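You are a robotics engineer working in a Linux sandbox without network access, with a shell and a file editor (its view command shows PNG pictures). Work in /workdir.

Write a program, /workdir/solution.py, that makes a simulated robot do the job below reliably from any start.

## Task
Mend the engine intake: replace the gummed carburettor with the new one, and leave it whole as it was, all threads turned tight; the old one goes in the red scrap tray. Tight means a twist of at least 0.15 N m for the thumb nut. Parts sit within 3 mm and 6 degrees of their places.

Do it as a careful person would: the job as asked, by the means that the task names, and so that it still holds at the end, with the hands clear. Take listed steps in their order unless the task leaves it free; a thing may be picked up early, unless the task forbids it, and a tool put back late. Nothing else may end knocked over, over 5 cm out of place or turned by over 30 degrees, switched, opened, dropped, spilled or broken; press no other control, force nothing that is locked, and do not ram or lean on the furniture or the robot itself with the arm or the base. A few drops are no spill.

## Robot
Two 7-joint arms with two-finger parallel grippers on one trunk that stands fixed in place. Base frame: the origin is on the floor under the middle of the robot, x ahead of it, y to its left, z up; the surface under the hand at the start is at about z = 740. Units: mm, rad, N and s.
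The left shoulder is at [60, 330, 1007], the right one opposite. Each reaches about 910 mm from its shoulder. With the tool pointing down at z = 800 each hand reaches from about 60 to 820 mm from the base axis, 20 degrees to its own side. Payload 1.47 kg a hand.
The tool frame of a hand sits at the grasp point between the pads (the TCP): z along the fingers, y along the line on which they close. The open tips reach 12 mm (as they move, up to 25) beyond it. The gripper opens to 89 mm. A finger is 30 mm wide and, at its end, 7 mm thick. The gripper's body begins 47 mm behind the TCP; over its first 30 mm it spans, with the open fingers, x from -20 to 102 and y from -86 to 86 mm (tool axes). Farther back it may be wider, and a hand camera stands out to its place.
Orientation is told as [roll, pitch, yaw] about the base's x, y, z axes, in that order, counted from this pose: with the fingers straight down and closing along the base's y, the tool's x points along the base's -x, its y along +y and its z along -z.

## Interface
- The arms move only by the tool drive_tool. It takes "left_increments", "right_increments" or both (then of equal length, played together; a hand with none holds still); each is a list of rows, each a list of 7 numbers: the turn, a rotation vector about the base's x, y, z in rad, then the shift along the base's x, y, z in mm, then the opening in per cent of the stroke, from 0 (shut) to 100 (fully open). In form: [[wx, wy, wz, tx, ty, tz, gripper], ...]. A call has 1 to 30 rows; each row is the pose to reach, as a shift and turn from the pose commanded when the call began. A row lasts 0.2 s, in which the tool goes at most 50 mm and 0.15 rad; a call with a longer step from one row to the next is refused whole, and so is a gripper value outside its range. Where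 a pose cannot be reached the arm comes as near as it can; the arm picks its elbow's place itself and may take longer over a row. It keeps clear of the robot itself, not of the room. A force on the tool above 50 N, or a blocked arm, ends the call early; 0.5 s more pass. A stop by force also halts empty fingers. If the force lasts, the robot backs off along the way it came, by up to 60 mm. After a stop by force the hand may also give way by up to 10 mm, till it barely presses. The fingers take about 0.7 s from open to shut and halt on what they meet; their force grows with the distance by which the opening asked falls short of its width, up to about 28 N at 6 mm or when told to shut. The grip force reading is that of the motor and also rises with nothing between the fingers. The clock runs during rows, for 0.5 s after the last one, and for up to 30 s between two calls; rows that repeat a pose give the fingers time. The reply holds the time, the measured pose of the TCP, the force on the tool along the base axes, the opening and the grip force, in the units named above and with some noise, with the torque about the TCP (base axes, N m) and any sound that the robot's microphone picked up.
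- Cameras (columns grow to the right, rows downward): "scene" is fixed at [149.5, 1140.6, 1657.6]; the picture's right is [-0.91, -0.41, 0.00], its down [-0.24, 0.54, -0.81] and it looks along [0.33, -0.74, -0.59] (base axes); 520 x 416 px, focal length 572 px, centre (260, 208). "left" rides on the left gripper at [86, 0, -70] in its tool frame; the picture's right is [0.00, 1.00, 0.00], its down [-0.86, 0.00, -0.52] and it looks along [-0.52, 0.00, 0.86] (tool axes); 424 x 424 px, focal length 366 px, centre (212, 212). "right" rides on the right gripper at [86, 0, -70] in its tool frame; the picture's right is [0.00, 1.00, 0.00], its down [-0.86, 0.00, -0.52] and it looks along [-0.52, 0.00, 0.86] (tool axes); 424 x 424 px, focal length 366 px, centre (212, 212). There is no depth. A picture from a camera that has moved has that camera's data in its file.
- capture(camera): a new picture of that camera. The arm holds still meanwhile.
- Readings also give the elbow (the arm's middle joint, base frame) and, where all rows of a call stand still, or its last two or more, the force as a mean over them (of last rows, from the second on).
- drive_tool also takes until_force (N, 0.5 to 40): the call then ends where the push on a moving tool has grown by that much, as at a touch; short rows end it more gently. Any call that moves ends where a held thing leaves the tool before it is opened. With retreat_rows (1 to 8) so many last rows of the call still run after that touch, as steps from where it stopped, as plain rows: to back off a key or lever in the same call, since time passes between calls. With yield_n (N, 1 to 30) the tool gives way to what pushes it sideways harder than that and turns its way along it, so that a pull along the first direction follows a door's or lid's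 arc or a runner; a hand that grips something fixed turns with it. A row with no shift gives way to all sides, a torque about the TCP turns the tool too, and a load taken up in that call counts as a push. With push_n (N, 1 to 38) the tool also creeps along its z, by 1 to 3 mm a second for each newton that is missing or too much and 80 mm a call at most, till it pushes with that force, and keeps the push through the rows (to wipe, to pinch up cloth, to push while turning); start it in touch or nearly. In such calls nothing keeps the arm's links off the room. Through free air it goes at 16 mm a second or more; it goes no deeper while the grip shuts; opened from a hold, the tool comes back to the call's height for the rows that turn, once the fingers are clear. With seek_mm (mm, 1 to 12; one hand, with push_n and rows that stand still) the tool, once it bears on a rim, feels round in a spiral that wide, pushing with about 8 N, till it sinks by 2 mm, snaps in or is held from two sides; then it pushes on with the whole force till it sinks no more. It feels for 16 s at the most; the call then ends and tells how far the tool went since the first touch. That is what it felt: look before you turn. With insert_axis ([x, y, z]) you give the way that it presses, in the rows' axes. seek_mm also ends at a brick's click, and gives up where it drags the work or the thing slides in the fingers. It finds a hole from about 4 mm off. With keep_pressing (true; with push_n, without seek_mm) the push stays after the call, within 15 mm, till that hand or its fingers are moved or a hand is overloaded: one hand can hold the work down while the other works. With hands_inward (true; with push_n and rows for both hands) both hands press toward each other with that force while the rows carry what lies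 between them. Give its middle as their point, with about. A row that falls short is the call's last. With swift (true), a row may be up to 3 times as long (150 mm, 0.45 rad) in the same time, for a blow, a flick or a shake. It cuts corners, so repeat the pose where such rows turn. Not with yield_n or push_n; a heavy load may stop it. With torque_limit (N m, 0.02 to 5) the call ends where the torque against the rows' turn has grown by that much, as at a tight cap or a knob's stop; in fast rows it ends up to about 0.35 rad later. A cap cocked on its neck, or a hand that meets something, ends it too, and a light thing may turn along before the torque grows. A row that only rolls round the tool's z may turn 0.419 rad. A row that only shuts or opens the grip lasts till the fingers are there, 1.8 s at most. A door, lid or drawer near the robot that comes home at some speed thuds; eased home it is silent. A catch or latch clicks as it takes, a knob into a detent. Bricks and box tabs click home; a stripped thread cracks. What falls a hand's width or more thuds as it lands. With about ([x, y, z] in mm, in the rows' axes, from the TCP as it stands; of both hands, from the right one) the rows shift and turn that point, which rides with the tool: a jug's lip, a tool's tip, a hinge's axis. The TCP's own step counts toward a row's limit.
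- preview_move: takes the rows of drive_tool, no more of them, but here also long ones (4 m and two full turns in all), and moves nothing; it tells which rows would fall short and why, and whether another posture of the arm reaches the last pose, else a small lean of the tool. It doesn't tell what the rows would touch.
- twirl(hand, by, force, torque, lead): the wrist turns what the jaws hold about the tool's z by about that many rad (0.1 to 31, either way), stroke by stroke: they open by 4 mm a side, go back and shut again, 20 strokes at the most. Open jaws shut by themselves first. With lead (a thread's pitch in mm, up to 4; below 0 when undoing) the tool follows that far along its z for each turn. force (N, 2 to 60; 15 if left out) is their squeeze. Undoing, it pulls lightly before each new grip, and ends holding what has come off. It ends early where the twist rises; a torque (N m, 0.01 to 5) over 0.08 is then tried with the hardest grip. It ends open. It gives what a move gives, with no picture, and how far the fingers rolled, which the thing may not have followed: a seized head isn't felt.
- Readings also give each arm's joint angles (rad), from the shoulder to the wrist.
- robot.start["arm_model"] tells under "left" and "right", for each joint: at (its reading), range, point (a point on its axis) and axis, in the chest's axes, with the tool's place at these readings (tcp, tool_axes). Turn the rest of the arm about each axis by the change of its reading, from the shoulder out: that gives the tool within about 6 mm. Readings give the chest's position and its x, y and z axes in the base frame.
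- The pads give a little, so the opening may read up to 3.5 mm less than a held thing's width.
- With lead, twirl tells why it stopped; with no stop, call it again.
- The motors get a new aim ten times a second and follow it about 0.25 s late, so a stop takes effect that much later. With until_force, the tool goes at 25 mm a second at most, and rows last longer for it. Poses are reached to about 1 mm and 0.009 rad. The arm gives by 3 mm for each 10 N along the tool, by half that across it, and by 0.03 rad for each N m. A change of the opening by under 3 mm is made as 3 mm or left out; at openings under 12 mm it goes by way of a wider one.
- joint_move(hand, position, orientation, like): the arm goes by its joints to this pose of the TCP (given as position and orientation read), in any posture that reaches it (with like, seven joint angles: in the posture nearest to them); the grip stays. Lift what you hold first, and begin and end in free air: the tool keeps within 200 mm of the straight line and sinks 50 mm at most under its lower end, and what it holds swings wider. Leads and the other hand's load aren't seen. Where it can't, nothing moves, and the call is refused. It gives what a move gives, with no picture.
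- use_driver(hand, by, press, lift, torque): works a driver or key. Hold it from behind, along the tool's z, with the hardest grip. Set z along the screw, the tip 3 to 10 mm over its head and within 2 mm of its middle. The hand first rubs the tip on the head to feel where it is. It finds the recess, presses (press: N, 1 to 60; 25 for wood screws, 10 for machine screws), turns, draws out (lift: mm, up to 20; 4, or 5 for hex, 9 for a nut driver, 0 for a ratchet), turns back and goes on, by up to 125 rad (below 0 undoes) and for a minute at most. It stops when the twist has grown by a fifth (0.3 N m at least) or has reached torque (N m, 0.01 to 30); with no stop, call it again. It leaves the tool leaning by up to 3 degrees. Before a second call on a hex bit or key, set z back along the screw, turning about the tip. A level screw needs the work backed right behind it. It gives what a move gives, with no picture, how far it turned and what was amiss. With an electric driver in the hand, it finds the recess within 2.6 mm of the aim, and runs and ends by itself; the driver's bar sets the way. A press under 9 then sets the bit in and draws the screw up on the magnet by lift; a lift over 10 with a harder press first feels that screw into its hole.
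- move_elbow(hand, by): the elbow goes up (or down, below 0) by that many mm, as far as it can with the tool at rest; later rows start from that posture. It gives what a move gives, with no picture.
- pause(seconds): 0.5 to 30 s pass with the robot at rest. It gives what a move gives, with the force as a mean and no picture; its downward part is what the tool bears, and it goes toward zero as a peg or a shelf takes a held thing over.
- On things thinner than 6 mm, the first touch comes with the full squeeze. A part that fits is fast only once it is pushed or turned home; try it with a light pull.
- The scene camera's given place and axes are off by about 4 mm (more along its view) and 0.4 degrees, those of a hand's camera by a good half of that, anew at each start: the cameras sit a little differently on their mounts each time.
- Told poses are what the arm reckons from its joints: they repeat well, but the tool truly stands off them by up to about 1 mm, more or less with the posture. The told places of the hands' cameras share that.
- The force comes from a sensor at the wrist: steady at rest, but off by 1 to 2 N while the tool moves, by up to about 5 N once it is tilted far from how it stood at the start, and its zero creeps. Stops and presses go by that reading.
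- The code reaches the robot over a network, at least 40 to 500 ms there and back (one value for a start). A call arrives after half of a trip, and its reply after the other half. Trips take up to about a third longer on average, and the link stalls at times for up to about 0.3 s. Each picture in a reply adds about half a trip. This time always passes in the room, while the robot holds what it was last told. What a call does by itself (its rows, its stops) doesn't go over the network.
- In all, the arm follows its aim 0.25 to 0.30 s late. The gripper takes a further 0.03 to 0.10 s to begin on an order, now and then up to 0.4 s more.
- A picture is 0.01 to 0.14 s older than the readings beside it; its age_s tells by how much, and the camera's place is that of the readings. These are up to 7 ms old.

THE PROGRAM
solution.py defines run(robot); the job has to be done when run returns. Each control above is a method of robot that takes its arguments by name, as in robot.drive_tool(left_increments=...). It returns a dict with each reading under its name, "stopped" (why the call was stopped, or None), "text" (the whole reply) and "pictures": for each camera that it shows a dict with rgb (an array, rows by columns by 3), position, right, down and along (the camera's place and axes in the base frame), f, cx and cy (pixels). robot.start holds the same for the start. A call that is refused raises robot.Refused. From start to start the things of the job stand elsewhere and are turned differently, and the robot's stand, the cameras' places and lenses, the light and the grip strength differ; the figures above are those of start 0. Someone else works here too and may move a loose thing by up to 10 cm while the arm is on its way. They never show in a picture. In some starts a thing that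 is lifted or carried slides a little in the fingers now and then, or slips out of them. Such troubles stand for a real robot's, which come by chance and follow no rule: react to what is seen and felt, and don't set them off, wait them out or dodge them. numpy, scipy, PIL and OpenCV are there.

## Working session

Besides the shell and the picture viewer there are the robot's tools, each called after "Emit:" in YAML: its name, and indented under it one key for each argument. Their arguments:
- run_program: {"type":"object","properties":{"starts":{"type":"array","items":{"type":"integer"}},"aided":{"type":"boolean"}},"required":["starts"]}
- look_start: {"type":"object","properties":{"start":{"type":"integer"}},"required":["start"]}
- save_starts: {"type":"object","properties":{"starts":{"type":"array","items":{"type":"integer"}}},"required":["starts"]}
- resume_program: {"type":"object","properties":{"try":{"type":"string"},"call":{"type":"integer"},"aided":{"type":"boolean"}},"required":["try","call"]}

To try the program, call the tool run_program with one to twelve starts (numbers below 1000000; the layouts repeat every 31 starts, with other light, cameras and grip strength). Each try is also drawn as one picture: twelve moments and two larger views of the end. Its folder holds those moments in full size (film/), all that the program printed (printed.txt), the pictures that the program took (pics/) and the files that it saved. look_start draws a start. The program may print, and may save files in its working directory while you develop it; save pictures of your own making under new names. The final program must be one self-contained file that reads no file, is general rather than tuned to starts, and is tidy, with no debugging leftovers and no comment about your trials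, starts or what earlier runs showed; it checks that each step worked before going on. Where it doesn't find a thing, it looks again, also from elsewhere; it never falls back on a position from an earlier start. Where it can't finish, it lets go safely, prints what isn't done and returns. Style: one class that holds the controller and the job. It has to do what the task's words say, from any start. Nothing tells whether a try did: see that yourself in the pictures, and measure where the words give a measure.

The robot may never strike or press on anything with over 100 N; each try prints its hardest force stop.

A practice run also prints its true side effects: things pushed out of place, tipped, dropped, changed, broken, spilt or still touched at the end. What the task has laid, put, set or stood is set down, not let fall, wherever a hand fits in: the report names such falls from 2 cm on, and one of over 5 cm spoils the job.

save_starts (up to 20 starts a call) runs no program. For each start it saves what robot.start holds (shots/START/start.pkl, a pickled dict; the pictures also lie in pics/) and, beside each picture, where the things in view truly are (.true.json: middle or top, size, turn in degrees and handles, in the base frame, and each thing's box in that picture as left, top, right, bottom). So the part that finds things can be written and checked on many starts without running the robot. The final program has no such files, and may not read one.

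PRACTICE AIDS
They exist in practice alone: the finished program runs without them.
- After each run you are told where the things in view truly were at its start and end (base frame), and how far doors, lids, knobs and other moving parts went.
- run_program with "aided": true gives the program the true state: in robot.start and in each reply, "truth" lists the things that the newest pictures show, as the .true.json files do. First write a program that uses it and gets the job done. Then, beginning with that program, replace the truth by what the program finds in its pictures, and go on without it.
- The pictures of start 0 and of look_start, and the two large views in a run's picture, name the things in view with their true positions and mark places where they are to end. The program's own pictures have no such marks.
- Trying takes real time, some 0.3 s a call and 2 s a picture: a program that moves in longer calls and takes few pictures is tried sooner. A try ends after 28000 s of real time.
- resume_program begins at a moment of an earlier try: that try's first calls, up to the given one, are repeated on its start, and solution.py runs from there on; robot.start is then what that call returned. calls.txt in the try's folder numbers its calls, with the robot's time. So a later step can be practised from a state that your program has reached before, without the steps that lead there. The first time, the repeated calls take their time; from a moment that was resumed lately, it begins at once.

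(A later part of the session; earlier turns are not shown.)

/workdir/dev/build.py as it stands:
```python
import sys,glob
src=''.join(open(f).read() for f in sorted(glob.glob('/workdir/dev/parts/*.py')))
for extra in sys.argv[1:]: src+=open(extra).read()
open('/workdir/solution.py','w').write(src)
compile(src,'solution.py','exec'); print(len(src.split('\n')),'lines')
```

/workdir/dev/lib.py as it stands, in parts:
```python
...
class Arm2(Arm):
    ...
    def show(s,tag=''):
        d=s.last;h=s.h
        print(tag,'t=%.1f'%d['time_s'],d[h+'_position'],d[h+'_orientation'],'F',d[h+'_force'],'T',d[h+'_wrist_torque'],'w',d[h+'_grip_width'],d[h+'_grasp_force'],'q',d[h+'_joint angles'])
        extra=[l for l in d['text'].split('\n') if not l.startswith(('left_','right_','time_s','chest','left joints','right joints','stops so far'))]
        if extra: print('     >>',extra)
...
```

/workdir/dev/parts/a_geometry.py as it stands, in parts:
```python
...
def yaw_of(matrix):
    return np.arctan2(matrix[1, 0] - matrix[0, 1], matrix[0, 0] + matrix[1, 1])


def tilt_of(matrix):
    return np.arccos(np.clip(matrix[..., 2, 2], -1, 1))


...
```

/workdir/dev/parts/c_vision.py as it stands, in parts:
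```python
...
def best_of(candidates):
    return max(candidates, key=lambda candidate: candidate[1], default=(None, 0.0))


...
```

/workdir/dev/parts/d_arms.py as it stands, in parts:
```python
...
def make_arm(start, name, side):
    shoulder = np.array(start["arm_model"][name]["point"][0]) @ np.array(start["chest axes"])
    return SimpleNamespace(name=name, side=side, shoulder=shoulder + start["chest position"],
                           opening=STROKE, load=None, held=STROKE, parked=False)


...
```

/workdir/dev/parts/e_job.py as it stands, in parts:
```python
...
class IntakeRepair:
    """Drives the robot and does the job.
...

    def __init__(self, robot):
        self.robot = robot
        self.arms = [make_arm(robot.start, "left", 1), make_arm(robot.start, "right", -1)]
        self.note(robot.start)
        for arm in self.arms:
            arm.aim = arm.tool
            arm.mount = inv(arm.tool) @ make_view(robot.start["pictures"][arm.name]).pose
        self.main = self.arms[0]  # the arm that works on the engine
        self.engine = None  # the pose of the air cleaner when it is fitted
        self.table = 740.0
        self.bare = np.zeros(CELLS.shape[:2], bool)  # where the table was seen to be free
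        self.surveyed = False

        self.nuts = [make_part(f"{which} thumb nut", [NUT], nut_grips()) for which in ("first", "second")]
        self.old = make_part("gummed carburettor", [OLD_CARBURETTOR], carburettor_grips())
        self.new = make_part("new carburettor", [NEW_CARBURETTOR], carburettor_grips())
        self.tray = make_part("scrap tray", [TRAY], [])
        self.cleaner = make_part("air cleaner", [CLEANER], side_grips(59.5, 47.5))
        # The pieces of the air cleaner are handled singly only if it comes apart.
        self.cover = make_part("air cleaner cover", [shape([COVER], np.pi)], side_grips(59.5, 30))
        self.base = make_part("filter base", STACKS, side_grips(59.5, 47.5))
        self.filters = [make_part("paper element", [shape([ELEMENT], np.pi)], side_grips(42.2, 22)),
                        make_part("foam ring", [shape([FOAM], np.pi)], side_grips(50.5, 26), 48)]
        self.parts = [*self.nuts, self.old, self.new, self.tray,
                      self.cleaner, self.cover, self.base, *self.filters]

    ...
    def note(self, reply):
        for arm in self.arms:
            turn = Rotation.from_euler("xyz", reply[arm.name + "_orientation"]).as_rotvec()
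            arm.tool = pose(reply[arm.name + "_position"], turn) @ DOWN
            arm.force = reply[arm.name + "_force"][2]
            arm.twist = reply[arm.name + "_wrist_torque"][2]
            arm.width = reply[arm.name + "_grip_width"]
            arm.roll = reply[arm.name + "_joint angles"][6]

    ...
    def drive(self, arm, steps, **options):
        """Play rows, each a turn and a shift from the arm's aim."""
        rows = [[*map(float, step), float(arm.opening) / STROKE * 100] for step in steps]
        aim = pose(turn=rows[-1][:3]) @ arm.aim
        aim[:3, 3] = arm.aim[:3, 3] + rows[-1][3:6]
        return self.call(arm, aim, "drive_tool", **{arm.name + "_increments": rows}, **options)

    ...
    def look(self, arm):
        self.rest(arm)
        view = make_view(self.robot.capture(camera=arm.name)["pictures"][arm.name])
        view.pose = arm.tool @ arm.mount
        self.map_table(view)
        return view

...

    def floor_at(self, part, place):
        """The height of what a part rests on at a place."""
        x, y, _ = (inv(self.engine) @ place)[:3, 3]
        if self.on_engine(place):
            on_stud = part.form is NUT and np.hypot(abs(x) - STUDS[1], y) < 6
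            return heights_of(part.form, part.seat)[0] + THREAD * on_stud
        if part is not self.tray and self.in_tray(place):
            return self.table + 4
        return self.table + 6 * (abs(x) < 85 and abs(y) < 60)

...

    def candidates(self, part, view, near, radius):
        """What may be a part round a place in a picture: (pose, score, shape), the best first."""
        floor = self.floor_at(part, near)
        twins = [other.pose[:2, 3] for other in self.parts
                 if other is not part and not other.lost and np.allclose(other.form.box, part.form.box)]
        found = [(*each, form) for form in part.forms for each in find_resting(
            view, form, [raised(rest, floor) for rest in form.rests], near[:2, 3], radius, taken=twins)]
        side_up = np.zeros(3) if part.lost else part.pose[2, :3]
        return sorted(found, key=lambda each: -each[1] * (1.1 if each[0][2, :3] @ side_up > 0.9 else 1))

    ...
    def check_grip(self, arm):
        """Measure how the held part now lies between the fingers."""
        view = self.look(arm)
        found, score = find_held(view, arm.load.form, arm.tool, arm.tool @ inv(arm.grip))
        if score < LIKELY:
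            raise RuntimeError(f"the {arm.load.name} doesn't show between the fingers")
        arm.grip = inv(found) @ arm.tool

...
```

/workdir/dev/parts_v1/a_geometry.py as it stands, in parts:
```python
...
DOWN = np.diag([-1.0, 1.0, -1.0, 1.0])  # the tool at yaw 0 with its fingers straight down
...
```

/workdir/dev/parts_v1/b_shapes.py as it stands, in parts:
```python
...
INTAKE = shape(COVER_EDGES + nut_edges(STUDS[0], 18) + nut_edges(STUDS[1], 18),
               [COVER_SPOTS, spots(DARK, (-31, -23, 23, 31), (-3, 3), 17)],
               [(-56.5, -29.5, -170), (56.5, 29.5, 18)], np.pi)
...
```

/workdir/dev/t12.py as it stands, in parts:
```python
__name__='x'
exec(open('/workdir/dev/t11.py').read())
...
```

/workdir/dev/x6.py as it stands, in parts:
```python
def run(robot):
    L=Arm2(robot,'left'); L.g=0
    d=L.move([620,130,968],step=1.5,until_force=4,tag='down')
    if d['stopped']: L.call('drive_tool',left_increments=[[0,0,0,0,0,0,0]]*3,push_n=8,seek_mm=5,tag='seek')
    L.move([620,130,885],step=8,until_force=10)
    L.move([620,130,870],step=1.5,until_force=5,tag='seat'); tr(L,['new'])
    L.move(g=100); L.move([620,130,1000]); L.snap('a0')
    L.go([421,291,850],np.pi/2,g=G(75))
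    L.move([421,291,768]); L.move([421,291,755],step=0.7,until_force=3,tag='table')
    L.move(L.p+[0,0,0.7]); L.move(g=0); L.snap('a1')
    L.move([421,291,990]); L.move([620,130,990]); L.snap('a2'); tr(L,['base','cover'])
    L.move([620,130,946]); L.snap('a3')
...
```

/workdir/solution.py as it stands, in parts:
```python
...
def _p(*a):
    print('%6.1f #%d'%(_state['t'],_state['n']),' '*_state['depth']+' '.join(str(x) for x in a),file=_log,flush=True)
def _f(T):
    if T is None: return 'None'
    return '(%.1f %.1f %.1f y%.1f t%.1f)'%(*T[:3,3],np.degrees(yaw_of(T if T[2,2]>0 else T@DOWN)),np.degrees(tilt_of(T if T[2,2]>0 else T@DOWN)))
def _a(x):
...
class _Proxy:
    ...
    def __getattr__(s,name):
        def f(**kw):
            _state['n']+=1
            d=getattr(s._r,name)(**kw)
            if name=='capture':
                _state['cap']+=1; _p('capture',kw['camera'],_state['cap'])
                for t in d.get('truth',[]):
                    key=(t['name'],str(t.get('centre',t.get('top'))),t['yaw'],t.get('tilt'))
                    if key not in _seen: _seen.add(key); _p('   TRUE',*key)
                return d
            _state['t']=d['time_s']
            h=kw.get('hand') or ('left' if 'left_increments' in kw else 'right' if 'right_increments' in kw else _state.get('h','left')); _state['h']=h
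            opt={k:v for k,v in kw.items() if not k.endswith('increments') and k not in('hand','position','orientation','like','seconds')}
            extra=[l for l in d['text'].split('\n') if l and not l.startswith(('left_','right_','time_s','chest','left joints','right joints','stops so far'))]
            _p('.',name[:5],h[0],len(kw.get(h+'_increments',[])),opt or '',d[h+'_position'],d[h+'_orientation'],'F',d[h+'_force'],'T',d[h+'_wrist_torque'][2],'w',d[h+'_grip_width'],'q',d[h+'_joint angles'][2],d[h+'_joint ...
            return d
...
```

```bash
cd /workdir; sed -n 421,806p dev/parts/e_job.py
```

```text
            try:
                self.go_to(arm, raised(tool, hover), opening_for(arm.held))
                if self.sight(part, self.look(arm), planned, 25) and agree(part.pose, planned, 12, 0.2):
                    self.grasp(arm, part, part.pose @ grip["pose"])
                    return arm, goal
            except RuntimeError:
                self.distrust(part, grip)
                raise
        raise RuntimeError(f"the {part.name} is never where it was seen")

    def distrust(self, part, grip):
        """Make a grip that failed, and those like it, less attractive."""
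        part.grips["effort"] += [agree(each, grip["pose"], 15, 0.3) for each in part.grips["pose"]]

    def grasp(self, arm, part, tool):
        tool = raised(tool, max(self.table - 1.5 - underside(tool, arm.held), 0))
        self.reach(arm, raised(tool, arm.aim[2, 3] - tool[2, 3]))
        self.reach(arm, tool, until_force=5)
        self.set_fingers(arm, part.squeeze)
        self.rest(arm)
        if not -7 < arm.width - arm.held < 3:
            raise RuntimeError(f"the fingers missed the {part.name}")
        arm.load, arm.grip = part, inv(part.pose) @ arm.tool
        self.lift(arm)

    def lift(self, arm):
        """Draw the held part straight up, off the studs if it is on them."""
        part = arm.load
        place = arm.tool @ inv(arm.grip)
        goal = within_reach(arm, raised(arm.aim, 25))
        if self.on_engine(place):
            goal = raised(arm.aim, self.engine[2, 3] + STUD_TOP + 15 - heights_of(part.form, place)[0])
        if self.move(arm, goal, until_force=12):
            part.mounted = self.on_engine(place)
            raise RuntimeError(f"the {part.name} is stuck")
        part.mounted = False

    def let_go(self, arm):
        """Open the fingers and draw them up and away from what they held."""
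        if arm.load:
            arm.load.pose, arm.load = arm.tool @ inv(arm.grip), None
        self.set_fingers(arm, opening_for(arm.held))
        self.move(arm, within_reach(arm, raised(arm.aim, 70)))

    def set_down(self, arm, place):
        part = arm.load
        self.carry(arm, raised(place @ arm.grip, 20))
        if self.feel_down(arm, place @ arm.grip, 3) > 22:
            self.doubt_table(place[:2, 3])
            raise RuntimeError(f"something is in the way of the {part.name}")
        self.let_go(arm)
        if not self.sight(part, self.look(arm), part.pose, 25) and not self.look_for(part, part.pose):
            raise RuntimeError(f"the {part.name} isn't where it was put")

    def put_aside(self, arm):
        """Set the held part down on a free spot, upright if that can be done."""
        part, grips = arm.load, grip_table([(arm.grip, arm.held, 0)])
        obstacles = self.obstacles(but=part)
        for stops in self.free_spots(part):
            costs = [self.costs(stop, grips, obstacles)[self.arms.index(arm), 0] + REGRIP * tilt_of(stop)
                     + 0.2 * abs(roll_of(arm, stop @ arm.grip) - arm.roll) for stop in stops]
            if min(costs) < np.inf:
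                return self.set_down(arm, stops[np.argmin(costs)])
        raise RuntimeError(f"there is no room for the {part.name}")

    def fetch(self, part, goals):
        """Get a part into a hand that can take it to one of its goals. Returns arm and goal."""
        for _ in range(7):
            arm, goal = self.take(part, goals)
            if any(goal is each for each in goals):
                return arm, goal
            self.set_down(arm, goal)
        raise RuntimeError(f"the {part.name} can't be brought where it has to go")

    def hold_over(self, arm, place, gap):
        """Bring the held part to so many mm over a place, as it is seen to lie in the hand."""
        self.carry(arm, raised(place @ arm.grip, gap + 12))
        self.check_grip(arm)
        self.reach(arm, raised(place @ arm.grip, gap), until_force=5)
        self.settle(arm, place @ arm.grip)

    def mount(self, part):
        """Slide a part down the studs onto its seat."""
        self.locate(part)
        if part.mounted:
            return
        arm, seat = self.fetch(part, [part.seat])
        self.hold_over(arm, seat, self.engine[2, 3] + STUD_TOP + 4 - heights_of(part.form, seat)[0])
        stopped = self.move(arm, raised(arm.aim, -12), step=1.2, until_force=4)
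        for _ in range(4):
            if stopped:
                self.drive(arm, [np.zeros(6)] * 2, push_n=8, seek_mm=5)
            left = self.feel_down(arm, raised(arm.aim, (seat @ arm.grip - arm.aim)[2, 3]), 4)
            stopped = left > 6
            if not stopped:
                break
        else:
            raise RuntimeError(f"the {part.name} doesn't go onto the studs")
        if left < -4.5 and part.form is CLEANER:
            for point in np.linspace(part.pose[:2, 3], seat[:2, 3], 8):
                self.doubt_table(point)
            arm.load = self.split_cleaner()
            raise RuntimeError("the filter base has dropped out of the air cleaner")
        self.let_go(arm)
        if not (self.sight(part, self.look(arm), seat, 5) and part.mounted):
            raise RuntimeError(f"the {part.name} doesn't show on its seat")

    def split_cleaner(self):
        """Note that what was taken for the whole air cleaner is only its cover, and return that."""
        if self.cleaner is not self.cover:
            self.cover.pose, self.cover.lost = self.cleaner.pose, self.cleaner.lost
            self.cleaner.pose, self.cleaner.lost = None, True
            self.cleaner = self.cover
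        return self.cover

    def recover(self):
        """After a mishap: put down what is held, get the hands clear and find what was lost."""
        self.free_hands()
        for part in self.parts:
            if part.lost and part.pose is not None and self.search(part) and part.form is CLEANER:
                if self.spot(self.base, next(self.wide_views(part.pose)), []):
                    self.split_cleaner()

    def free_hands(self):
        for arm in self.arms:
            if arm.load and not arm.load.mounted:
                self.put_aside(arm)
            elif not arm.parked:
                self.let_go(arm)

    # ----------------------------------------------------------------------------- the threads

    def reach_nut(self, nut, way):
        """Bring the open fingers round a nut on its stud, wound back for a stroke (way 1 undoes)."""
        arm = self.main
        tool = rolled_to(arm, nut.pose @ NUT_GRIP, -way * arm.side * ROLL)
        arm.held = nut.grips["width"][0]
        self.go_to(arm, raised(tool, 35), opening_for(arm.held))
        self.reach(arm, tool, until_force=5)

    def regrip(self, arm, nut, way):
        """Grip a nut on its stud afresh, wound back for a stroke. Returns the idle force and twist."""
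        arm.load = None
        self.set_fingers(arm, 33)
        self.move(arm, upright(*nut.pose[:3, 3], yaw_of(arm.aim @ DOWN)) @ NUT_GRIP)
        self.turn(arm, -way * ROLL - arm.side * (arm.roll + wrap(roll_of(arm, arm.aim) - arm.roll)))
        idle = arm.force, arm.twist
        self.set_fingers(arm, 0)
        if abs(arm.width - arm.held) > 3:
            raise RuntimeError(f"the fingers missed the {nut.name}")
        arm.load, arm.grip = nut, inv(nut.pose) @ arm.tool
        return idle

    def stroke(self, arm, nut, angle, **options):
        """Turn the gripped nut and follow its thread. Returns whether the twist stopped it."""
        before = arm.roll
        stopped = self.turn(arm, angle, angle * PITCH / (2 * np.pi), **options)
        turned = arm.side * (arm.roll - before) if stopped else angle
        nut.pose = raised(nut.pose, turned * PITCH / (2 * np.pi))
        return stopped

    def threaded(self, arm, idle_force):
        """Try the gripped nut with a light pull. One that is free stays lifted."""
        self.drive(arm, [(0, 0, 0, 0, 0, 3.5)] * 3)
        if arm.force > idle_force - 2.5:
            return False
        self.move(arm, raised(arm.aim, -3.5))
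        return True

    def remove_nut(self, nut):
        arm = self.main
        if nut.mounted:
            nut.pose = upright(*nut.seat[:2, 3], nut.pose[2, 3])
            self.reach_nut(nut, 1)
            for _ in range(12):
                idle_force, _ = self.regrip(arm, nut, 1)
                self.stroke(arm, nut, 2 * ROLL)
                if not self.threaded(arm, idle_force):
                    break
            else:
                raise RuntimeError(f"the {nut.name} doesn't come off")
            self.lift(arm)
            self.put_aside(arm)
        elif not nut.lost and self.on_engine(nut.pose):
            self.set_down(*self.take(nut))

    def start_nut(self, nut):
        """Set a nut on its stud and turn it till it has caught the thread."""
        on_tip = raised(nut.seat, THREAD)
        arm, _ = self.fetch(nut, [on_tip])
        wound = pointing_down(arm, on_tip[:3, 3], arm.side * ROLL)
        goal = on_tip @ upright(yaw=yaw_of(wound @ DOWN) - yaw_of(on_tip @ arm.grip @ DOWN))
        self.hold_over(arm, goal, 7)
        for _ in range(3):
            self.rest(arm)
            idle_force = arm.force
            if abs(self.feel_down(arm, goal @ arm.grip, 2)) > 4:
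                raise RuntimeError(f"the {nut.name} missed its stud")
            nut.pose = goal
            self.move(arm, raised(arm.aim, -1.5))
            for _ in range(2):
                self.stroke(arm, nut, -ROLL, axis=goal[:3, 3], step=0.145)
            if self.threaded(arm, idle_force):
                nut.mounted = True
                return
            self.move(arm, raised(arm.aim, 6))
            for _ in range(2):
                self.turn(arm, ROLL, axis=goal[:3, 3], step=0.145)
        raise RuntimeError(f"the {nut.name} doesn't catch its thread")

    def screw_on(self, nut):
        arm = self.main
        if nut.mounted:
            nut.pose = upright(*nut.seat[:2, 3], nut.pose[2, 3])
            self.reach_nut(nut, -1)
        else:
            self.start_nut(nut)
        for _ in range(12):
            self.regrip(arm, nut, -1)
            if self.stroke(arm, nut, -2 * ROLL, torque_limit=0.1):
                break
        for _ in range(5):
            _, idle_twist = self.regrip(arm, nut, -1)
            self.stroke(arm, nut, -2.9, step=0.1, torque_limit=TIGHT)
            self.stroke(arm, nut, -0.09, step=0.03)
            if arm.twist - idle_twist > 0.85 * TIGHT:
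                break
        else:
            raise RuntimeError(f"the {nut.name} doesn't get tight")
        self.let_go(arm)
        if nut.pose[2, 3] > nut.seat[2, 3] + 3:
            self.remove_nut(nut)
            raise RuntimeError(f"the {nut.name} jammed before it was home")

    # ------------------------------------------------------------------------------- the steps

    def find_engine(self):
        for view in self.wide_views():
            rests = [upright(z=self.table - TABLE_TOP)]
            rough, score = best_of(find_resting(view, INTAKE, rests, (600, 0), 650))
            if score > LIKELY and self.measure_engine(rough):
                return
        raise LookupError("the engine is nowhere to be seen")

    def measure_engine(self, rough):
        """Measure the intake from three sides; this also tells how the hand's camera really sits."""
        arm = self.main = min(self.arms, key=lambda each: norm(rough[:3, 3] - each.shoulder))
        self.go_to(arm, pointing_down(arm, rough[:3, 3] + (0, 0, PASSAGE), -np.pi / 2), STROKE)
        rests = [upright(z=rough[2, 3])]
        rough, score = best_of(find_resting(self.look(arm), INTAKE, rests, rough[:2, 3], 80, play=5))
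        if score < SURE:
            return False
        views = []
        for roll in (-np.pi / 2, 0, np.pi / 2):
            self.go_to(arm, pointing_down(arm, rough[:3, 3] + (0, 0, 90), roll), STROKE)
            views.append(self.look(arm))
        rough[2, 3] = self.touch_nut(arm, rough) - NUT_TOP

        def model(values):
            engine, correction = rough @ upright(*values[:2], 0, values[2]), pose(values[3:6], values[6:])
            return [inv(view.pose @ correction) @ engine for view in views]

        values, score = fit(INTAKE, views, model, (5, 5, 0.05, 2, 2, 2, 0.004, 0.004, 0.004), 6)
        if score < SURE:
            return False
        arm.mount = arm.mount @ pose(values[3:6], values[6:])
        self.note_engine(rough @ upright(*values[:2], 0, values[2]))
        return True

    def touch_nut(self, arm, engine):
        """The height of a nut's top, felt with the tips of the shut fingers."""
        tool = pointing_down(arm, apply(engine, (STUDS[0], 0, NUT_TOP + tips_at(0))), np.pi / 2)
        self.set_fingers(arm, 0)
        self.reach(arm, raised(tool, 25))
        if not self.move(arm, raised(tool, -20), step=1.2, until_force=3):
            raise RuntimeError("the fingers didn't feel the intake")
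        height = arm.tool[2, 3] - tips_at(0)
        self.move(arm, raised(arm.aim, 30))
        return height

    def note_engine(self, engine):
        self.engine, self.table = engine, engine[2, 3] + TABLE_TOP
        for nut, x in zip(self.nuts, STUDS):
            nut.seat = engine @ upright(x, 0, NUT_TOP)
        for part in (self.cleaner, self.cover, self.base, *self.filters):
            part.seat = engine
        self.old.seat = raised(engine, CARBURETTOR_TOP)
        for part in (*self.nuts, self.cleaner):
            part.pose, part.lost, part.mounted = part.seat, False, True

    def find_loose_things(self):
        for part in (self.new, self.tray):
            self.locate(part)

    def remove_nuts(self):
        for nut in self.nuts:
            self.remove_nut(nut)

    def remove_cleaner(self):
        """Take the air cleaner off and note which way round the carburettor sits under it."""
        old = self.old
        for part in (self.cleaner, self.base):
            if part.mounted:
                self.set_down(*self.take(part))
        for view in self.looks_at(old.seat[:3, 3], 130):
            if self.base.lost and self.sight(self.base, view, self.engine, 5):
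                self.split_cleaner()
                raise RuntimeError("the filter base has stayed on the engine")
            if self.sight(old, view, old.seat, 5):
                old.pose = old.seat = self.new.seat = alike(old.seat, old.pose, np.pi)
                old.mounted = True
                return
        raise RuntimeError("the gummed carburettor doesn't show on the engine")

    def scrap_old(self):
        old = self.old
        for _ in range(4):
            self.review(self.tray)
            if not old.mounted:
                self.review(old)
                if self.in_tray(old.pose @ pose(old.form.box.mean(0))):
                    return
            places = [self.tray.pose @ upright(x, 0, 19, yaw) @ upright(y=9)
                      for x in (0, -20, 20) for yaw in np.arange(8) * np.pi / 4]
            self.set_down(*self.fetch(old, places))
        raise RuntimeError("the gummed carburettor doesn't get into the tray")

    def fit_new(self):
        self.mount(self.new)

    def fit_cleaner(self):
        if self.cleaner is self.cover:
            self.mount(self.base)
            for piece in self.filters[STACKS.index(self.base.form):]:
                if not piece.lost or self.search(piece):
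                    self.mount(piece)
                else:
                    print(f"The {piece.name} is missing, unless it is stuck in the cover.")
        self.mount(self.cleaner)

    def inspect(self):
        self.scrap_old()
        for view in self.looks_at(self.engine[:3, 3], 130):
            found, score = refine(view, INTAKE, self.engine, (5, 5, 5, 0.1, 0.1, 0.1), 4)
            if score > SURE and agree(found, self.engine, 3, 0.1):
                return
        raise LookupError("the intake doesn't look whole")

    def withdraw(self):
        self.free_hands()
        for arm in self.arms:
            self.park(arm)

    def attempt(self, step, *arguments):
        """Do a step, recovering from mishaps. Returns whether it was done."""
        for mishaps in range(10):
            try:
                if mishaps:
                    self.recover()
                step(*arguments)
                return True
            except RuntimeError as mishap:
                print(f"Trouble: {mishap}.")
            except LookupError as loss:
                print(f"Giving up: {loss}.")
                break
        return False

    def run(self):
        steps = [("finding the engine", self.find_engine),
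                 ("finding the new carburettor and the tray", self.find_loose_things),
                 ("taking the thumb nuts off", self.remove_nuts),
                 ("taking the air cleaner off", self.remove_cleaner),
                 ("scrapping the gummed carburettor", self.scrap_old),
                 ("fitting the new carburettor", self.fit_new),
                 ("fitting the air cleaner", self.fit_cleaner),
                 *((f"tightening the {nut.name}", self.screw_on, nut) for nut in self.nuts),
                 ("the last look", self.inspect)]
        while steps and self.attempt(*steps[0][1:]):
            steps.pop(0)
        self.attempt(self.withdraw)
        print(f"Not done: {', '.join(step[0] for step in steps)}." if steps else "The intake is mended.")


def run(robot):
    IntakeRepair(robot).run()
```

```bash
cd /workdir; cat dev/xlib.py; cat dev/v2.py; ls runs | tail -20
```

```text
def job_resumed(robot,start):
    S=_pk.load(open(f'/workdir/shots/{start}/start.pkl','rb')); P=_Proxy(robot); P.start=S
    j=IntakeRepair(P); j.note(P.pause(seconds=0.5))
    for a in j.arms: a.aim=a.tool; a.opening=min(a.width,STROKE)
    return j
def truth(j,cam):
    return {t['name']:t for t in j.robot.capture(camera=cam)['truth']}
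def say(j,cam,*names):
    d=j.robot.capture(camera=cam)
    print('  pic',_state['cap'],[(t['name'][:8],t.get('centre'),t['yaw'],t.get('tilt'),t.get('foot_top_z')) for t in d['truth'] if any(n in t['name'] for n in names)])
def aim_camera(arm,target,dist,az,el):
    az,el=np.radians([az,el])
    along=np.array([np.cos(az)*np.cos(el),np.sin(az)*np.cos(el),-np.sin(el)])
    right=np.array([-np.sin(az),np.cos(az),0]); C=np.eye(4); C[:3,:3]=np.array([right,np.cross(along,right),along]).T; C[:3,3]=np.array(target)-dist*along
    return C@inv(arm.mount)
def around(j,arm,target,names,azs=(180,100,260),dist=190,el=55):
    j.set_fingers(arm,STROKE)
    for az in azs:
        T=aim_camera(arm,target,dist,az,el); j.go_over(arm,T); j.move(arm,T); j.rest(arm); say(j,arm.name,*names)
def grab(j,arm,tool,opening,shut=0):
    j.go_over(arm,tool); j.set_fingers(arm,opening); j.move(arm,tool@pose((0,0,-40))); s=j.move(arm,tool,until_force=5); j.rest(arm); f=arm.force
    j.set_fingers(arm,shut); j.rest(arm); w=arm.width; j.move(arm,raised(arm.aim,30)); j.rest(arm); _p('grab',s,'w',w,'weight %.1f'%(f-arm.force))
def put(j,arm,tool,opening):
    j.follow(arm,path_between(arm,arm.aim,raised(tool,30))); j.rest(arm); print('  over',arm.force,j.robot.pause(seconds=0.5)[arm.name+'_joint angles']); say(j,arm.name)
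    print('  left %.1f'%j.feel_down(arm,tool,3)); j.set_fingers(arm,opening); j.move(arm,arm.aim@pose((0,0,-50)))
import sys,time; sys.path.insert(0,'/workdir/dev')
import vlib; from vlib import load,truth,tpose,start_truth,glob,pickle
t0=time.time()
exec(''.join(open('/workdir/dev/parts/'+f).read() for f in ['a_geometry.py','b_shapes.py','c_vision.py']))
LOAD=time.time()-t0
def draw(p,v,form,T,sc=2,txt='',crop=None):
    im=cv2.resize(p['rgb'][:,:,::-1],None,fx=sc,fy=sc,interpolation=cv2.INTER_CUBIC)
    if T is not None:
        seen=inv(v.pose)@T
        pts,tg,ac,w=nearest_edges(v,form,seen,1)
        for a,ww in zip(pixels(v,apply(seen,pts)),w): cv2.circle(im,tuple(((a+0.5)*sc).astype(int)),1,(0,255,255) if ww>0.4 else (255,0,255),-1)
        vis=shown(form,inv(seen)[:3,3])[len(form.edges):]; at=pixels(v,apply(seen,form.spots[:,:3]))
        m=read_layers(v,v.colours,form.spots[:,3].astype(int),at,0.5)
        for a,k in zip(at[vis],m[vis]): cv2.circle(im,tuple(((a+0.5)*sc).astype(int)),2,(255,128,0) if k else (0,0,255),-1)
        if crop:
            c=((pixels(v,apply(seen,form.box.mean(0)))+0.5)*sc).astype(int); im=np.pad(im,((crop,crop),(crop,crop),(0,0)))
            c=np.clip(c,0,np.array(im.shape[1::-1])-2*crop)+crop; im=im[c[1]-crop//2:c[1]+crop//2,c[0]-crop//2:c[0]+crop//2].copy()
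    cv2.putText(im,txt,(5,18),0,0.55,(255,255,255),2)
    return im
def sheet(ims,cols,out='view/a.png'):
    H=max(i.shape[0] for i in ims);W=max(i.shape[1] for i in ims)
    ims=[np.pad(i,((0,H-i.shape[0]),(0,W-i.shape[1]),(0,0))) for i in ims]
    while len(ims)%cols: ims.append(np.zeros_like(ims[0]))
    cv2.imwrite(out,np.vstack([np.hstack(ims[i:i+cols]) for i in range(0,len(ims),cols)]))
def rest_no(form,T): return int(np.argmax([r[2,:3]@T[2,:3] for r in form.rests]))
def find(v,form,floor,mid,rad,rests=None): return sorted(find_resting(v,form,[raised(r,floor) for r in (form.rests if rests is None else [form.rests[i] for i in rests])],mid,rad),key=lambda c:-c[1])
def summary(form,cs):
    d={}
    for T,s in cs: d.setdefault(rest_no(form,T),s)
    return ' '.join('r%d:%.2f'%kv for kv in d.items())

import json
from PIL import Image
def pic(path):
    p=json.load(open(path+'.json')); p['rgb']=np.array(Image.open(path+'.png').convert('RGB')); return p
015_start4
016_start12
016_start14
016_start17
016_start18
016_start19
016_start32
016_start36
016_start39
016_start40
016_start5
016_start8
016_start9
017_start1
017_start2
017_start8
017_start9
018_start0
019_start0
020_start0
```

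```bash
cd /workdir; cat > dev/hook.py <<'EOF'

# ---------------- dev hook
import time as _time, traceback as _tb, pickle as _pk
_log=open('log.txt','w'); _state={'t':0,'n':0,'depth':0,'cap':0}
def _p(*a):
    print('%6.1f #%d'%(_state['t'],_state['n']),' '*_state['depth']+' '.join(str(x) for x in a),file=_log,flush=True)
def _f(T,tool=False):
    if T is None: return 'None'
    if tool: T=T@DOWN
    return '(%.1f %.1f %.1f y%.1f t%.1f)'%(*T[:3,3],np.degrees(yaw_of(T)),np.degrees(tilt_of(T)))
def _a(x):
    if isinstance(x,np.ndarray) and x.shape==(4,4): return _f(x)
    if isinstance(x,np.void): return 'grip%s w%.0f e%.1f'%(_f(x['pose'],True),x['width'],x['effort'])
    if isinstance(x,SimpleNamespace): return getattr(x,'name','view')
    if isinstance(x,(list,tuple)): return '['+','.join(_a(y) for y in x[:3])+']' if len(x)<4 else '[%d]'%len(x)
    if isinstance(x,float): return '%.2f'%x
    return getattr(x,'__name__',str(x))
class _Proxy:
    def __init__(s,r): s._r=r; s.start=r.start; s.Refused=r.Refused
    def __getattr__(s,name):
        def f(**kw):
            _state['n']+=1
            d=getattr(s._r,name)(**kw)
            if name=='capture':
                _state['cap']+=1; _p('capture',kw['camera'],_state['cap'])
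                for t in d.get('truth',[]):
                    key=(t['name'],str(t.get('centre',t.get('top'))),t['yaw'],t.get('tilt'))
                    if key not in _seen: _seen.add(key); _p('   TRUE',*key)
                return d
            _state['t']=d['time_s']
            h=kw.get('hand') or ('left' if 'left_increments' in kw else 'right' if 'right_increments' in kw else _state.get('h','left')); _state['h']=h
            opt={k:v for k,v in kw.items() if not k.endswith('increments') and k not in('hand','position','orientation','like','seconds')}
            extra=[l for l in d['text'].split('\n') if l and not l.startswith(('left_','right_','time_s','chest','left joints','right joints','stops so far'))]
            _p('.',name[:5],h[0],len(kw.get(h+'_increments',[])),opt or '',d[h+'_position'],d[h+'_orientation'],'F',d[h+'_force'],'T',d[h+'_wrist_torque'][2],'w',d[h+'_grip_width'],'q',d[h+'_joint angles'][2],d[h+'_joint angles'][6],extra or '')
            return d
        return f
_seen=set()
def _trace(name,fn):
    def f(self,*a,**k):
        if name!='candidates': _p('>',name,*[_a(x) for x in a])
        _state['depth']+=1; t0=_time.process_time()
        try: r=fn(self,*a,**k)
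        except (RuntimeError,LookupError) as e: _p('!!',name,e); raise
        finally: _state['depth']-=1
        if name=='sight': _p('<',name,r,_f(a[0].pose),'mounted' if a[0].mounted else '')
        elif name=='candidates': _p('~ cand',a[0].name,*['%s%.2f/%d'%(_f(c[0]),c[1],[f is c[2] for f in a[0].forms].index(True)) for c in r[:4]],'%.1fs'%(_time.process_time()-t0))
        elif name=='check_grip': _p('<',name,'grip',_f(a[0].grip,True),'part',_f(a[0].tool@inv(a[0].grip)))
        elif name=='plan': _p('<',name,_a(r),'%.1fs'%(_time.process_time()-t0))
        elif r is not None: _p('<',name,_a(r))
        return r
    return f
for _n,_fn in list(vars(IntakeRepair).items()):
    if callable(_fn) and _n not in('__init__','note','call','drive','move','turn','set_fingers','rest','passage','look','obstacles','on_engine','free_spots','swing','park','attempt','run','map_table','stroke','floor_at','follow','costs','cleared','looks_at','wide_views','in_tray','reach','go_to','locate'):
        setattr(IntakeRepair,_n,_trace(_n,_fn))
def _wrapv(name):
    fn=globals()[name]
    def f(*a,**k):
        t0=_time.process_time(); r=fn(*a,**k); b=best_of(r) if isinstance(r,list) else r
        if name=='find_held' or a[1] is INTAKE: _p(' ~',name,_f(b[0]),'%.2f'%b[1],'%.1fs'%(_time.process_time()-t0))
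        return r
    globals()[name]=f
for _n in ('find_held','find_resting'): _wrapv(_n)
def run(robot):
    job=IntakeRepair(_Proxy(robot))
    try: job.run()
    except Exception: _tb.print_exc(file=_log); print(_tb.format_exc()[-600:])
    print('t=%.0f'%_state['t'],'engine',_f(job.engine))
EOF
python3 dev/build.py dev/hook.py; cp -r dev/parts dev/parts_v2_0
```

```text
1507 lines
```

Emit:
run_program:
  starts: [0,3,4,2]
  aided: true

```text
start 0: the program ran to its end; ended at 741 s after 414 calls; force stops 0; side effects: none; picture: runs/021_start0/film.png
truly, at the start (base frame, mm): heat insulator middle [620.0, 130.0, 809.0], turned -90.0 degrees; new carburettor middle [550.0, 299.0, 765.0], turned -73.0 degrees; filter base middle [620.0, 130.0, 874.0], turned -90.0 degrees; air cleaner cover middle [620.0, 130.0, 891.0], turned -90.0 degrees; thumb nut middle [620.0, 157.0, 919.0], turned -90.0 degrees; thumb nut middle [620.0, 103.0, 919.0], turned -90.0 degrees; gummed carburettor middle [611.0, 130.0, 841.0], turned -90.0 degrees; red scrap tray top [651.0, 446.0, 744.0], turned -87.0 degrees
truly, at the end (base frame, mm): heat insulator middle [620.0, 130.0, 809.0], turned -90.0 degrees; new carburettor middle [612.0, 130.0, 841.0], turned -90.0 degrees; filter base middle [620.0, 131.0, 874.0], turned -90.0 degrees; air cleaner cover middle [620.0, 130.0, 891.0], turned -90.0 degrees; thumb nut middle [620.0, 157.0, 919.0], turned 145.0 degrees; thumb nut middle [620.0, 103.0, 919.0], turned 148.0 degrees; gummed carburettor middle [654.0, 444.0, 769.0], turned -87.0 degrees; red scrap tray top [651.0, 446.0, 744.0], turned -87.0 degrees
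The intake is mended.
t=741 engine (620.0 130.5 910.0 y89.8 t0.0)

start 3: the simulator could not run this start; take another

start 4: the program ran to its end; ended at 1041 s after 495 calls; force stops 0; side effects: none; picture: runs/021_start4/film.png
truly, at the start (base frame, mm): heat insulator middle [670.0, -120.0, 809.0], turned -90.0 degrees; new carburettor middle [715.0, 77.0, 765.0], turned 137.0 degrees; filter base middle [670.0, -120.0, 874.0], turned -90.0 degrees; air cleaner cover middle [670.0, -120.0, 891.0], turned -90.0 degrees; thumb nut middle [670.0, -93.0, 919.0], turned -90.0 degrees; thumb nut middle [670.0, -147.0, 919.0], turned -90.0 degrees; gummed carburettor middle [661.0, -120.0, 841.0], turned -90.0 degrees; red scrap tray top [723.0, 243.0, 744.0], turned -58.0 degrees
truly, at the end (base frame, mm): heat insulator middle [670.0, -120.0, 809.0], turned -90.0 degrees; new carburettor middle [662.0, -120.0, 841.0], turned -90.0 degrees; filter base middle [670.0, -120.0, 874.0], turned -90.0 degrees; air cleaner cover middle [671.0, -120.0, 890.0], turned -90.0 degrees; thumb nut middle [670.0, -93.0, 919.0], turned 96.0 degrees; thumb nut middle [670.0, -147.0, 919.0], turned -95.0 degrees; gummed carburettor middle [724.0, 243.0, 769.0], turned -57.0 degrees; red scrap tray top [723.0, 243.0, 744.0], turned -58.0 degrees
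The intake is mended.
t=1041 engine (670.1 -120.3 909.8 y89.5 t0.0)

start 2: the program ran to its end; ended at 554 s after 305 calls; force stops 0; side effects: ci carb is still touched; picture: runs/021_start2/film.png
truly, at the start (base frame, mm): heat insulator middle [570.0, -120.0, 809.0], turned -90.0 degrees; new carburettor middle [446.0, -95.0, 765.0], turned 172.0 degrees; filter base middle [570.0, -120.0, 874.0], turned -90.0 degrees; air cleaner cover middle [570.0, -120.0, 891.0], turned -90.0 degrees; thumb nut middle [570.0, -93.0, 919.0], turned -90.0 degrees; thumb nut middle [570.0, -147.0, 919.0], turned -90.0 degrees; gummed carburettor middle [561.0, -120.0, 841.0], turned -90.0 degrees; red scrap tray top [687.0, 135.0, 744.0], turned -88.0 degrees
truly, at the end (base frame, mm): heat insulator middle [570.0, -120.0, 809.0], turned -90.0 degrees; new carburettor middle [339.0, -52.0, 766.0], turned -103.0 degrees; filter base middle [490.0, 91.0, 748.0], turned -150.0 degrees; air cleaner cover middle [490.0, 90.0, 765.0], turned -150.0 degrees; thumb nut middle [401.0, -250.0, 749.0], turned -56.0 degrees; thumb nut middle [571.0, -330.0, 749.0], turned -58.0 degrees; gummed carburettor middle [696.0, 126.0, 769.0], turned 91.0 degrees; red scrap tray top [687.0, 135.0, 744.0], turned -88.0 degrees; scrap tray middle [687.0, 135.0, 757.0], turned -88.0 degrees
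Trouble: the new carburettor slipped out of the fingers.
Trouble: the robot refused a move (row 5 steps farther than a row can; nothing moved).
Trouble: the robot refused a move (row 5 steps farther than a row can; nothing moved).
Trouble: the robot refused a move (row 5 steps farther than a row can; nothing moved).
Trouble: the robot refused a move (row 5 steps farther than a row can; nothing moved).
Trouble: the robot refused a move (row 5 steps farther than a row can; nothing moved).
Trouble: the robot refused a move (row 5 steps farther than a row can; nothing moved).
Trouble: the robot refused a move (row 5 steps farther than a row can; nothing moved).
Trouble: the robot refused a move (row 5 steps farther than a row can; nothing moved).
Trouble: the robot refused a move (row 5 steps farther than a row can; nothing moved).
Trouble: the robot refused a move (row 5 steps farther than a row can; nothing moved).
Trouble: the robot refused a move (row 5 steps farther than a row can; nothing moved).
Trouble: the robot refused a move (row 5 steps farther than a row can; nothing moved).
Trouble: the robot refused a move (row 5 steps farther than a row can; nothing moved).
Trouble: the robot refused a move (row 5 steps farther than a row can; nothing moved).
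Trouble: the robot refused a move (row 5 steps farther than a row can; nothing moved).
Trouble: the robot refused a move (row 5 steps farther than a row can; nothing moved).
Trouble: the robot refused a move (row 5 steps farther than a row can; nothing moved).
Trouble: the robot refused a move (row 5 steps farther than a row can; nothing moved).
Trouble: the robot refused a move (row 5 steps farther than a row can; nothing moved).
Not done: fitting the new carburettor, fitting the air cleaner, tightening the first thumb nut, tightening the second thumb nut, the last look.
t=550 engine (569.9 -120.5 909.3 y90.0 t0.0)
```

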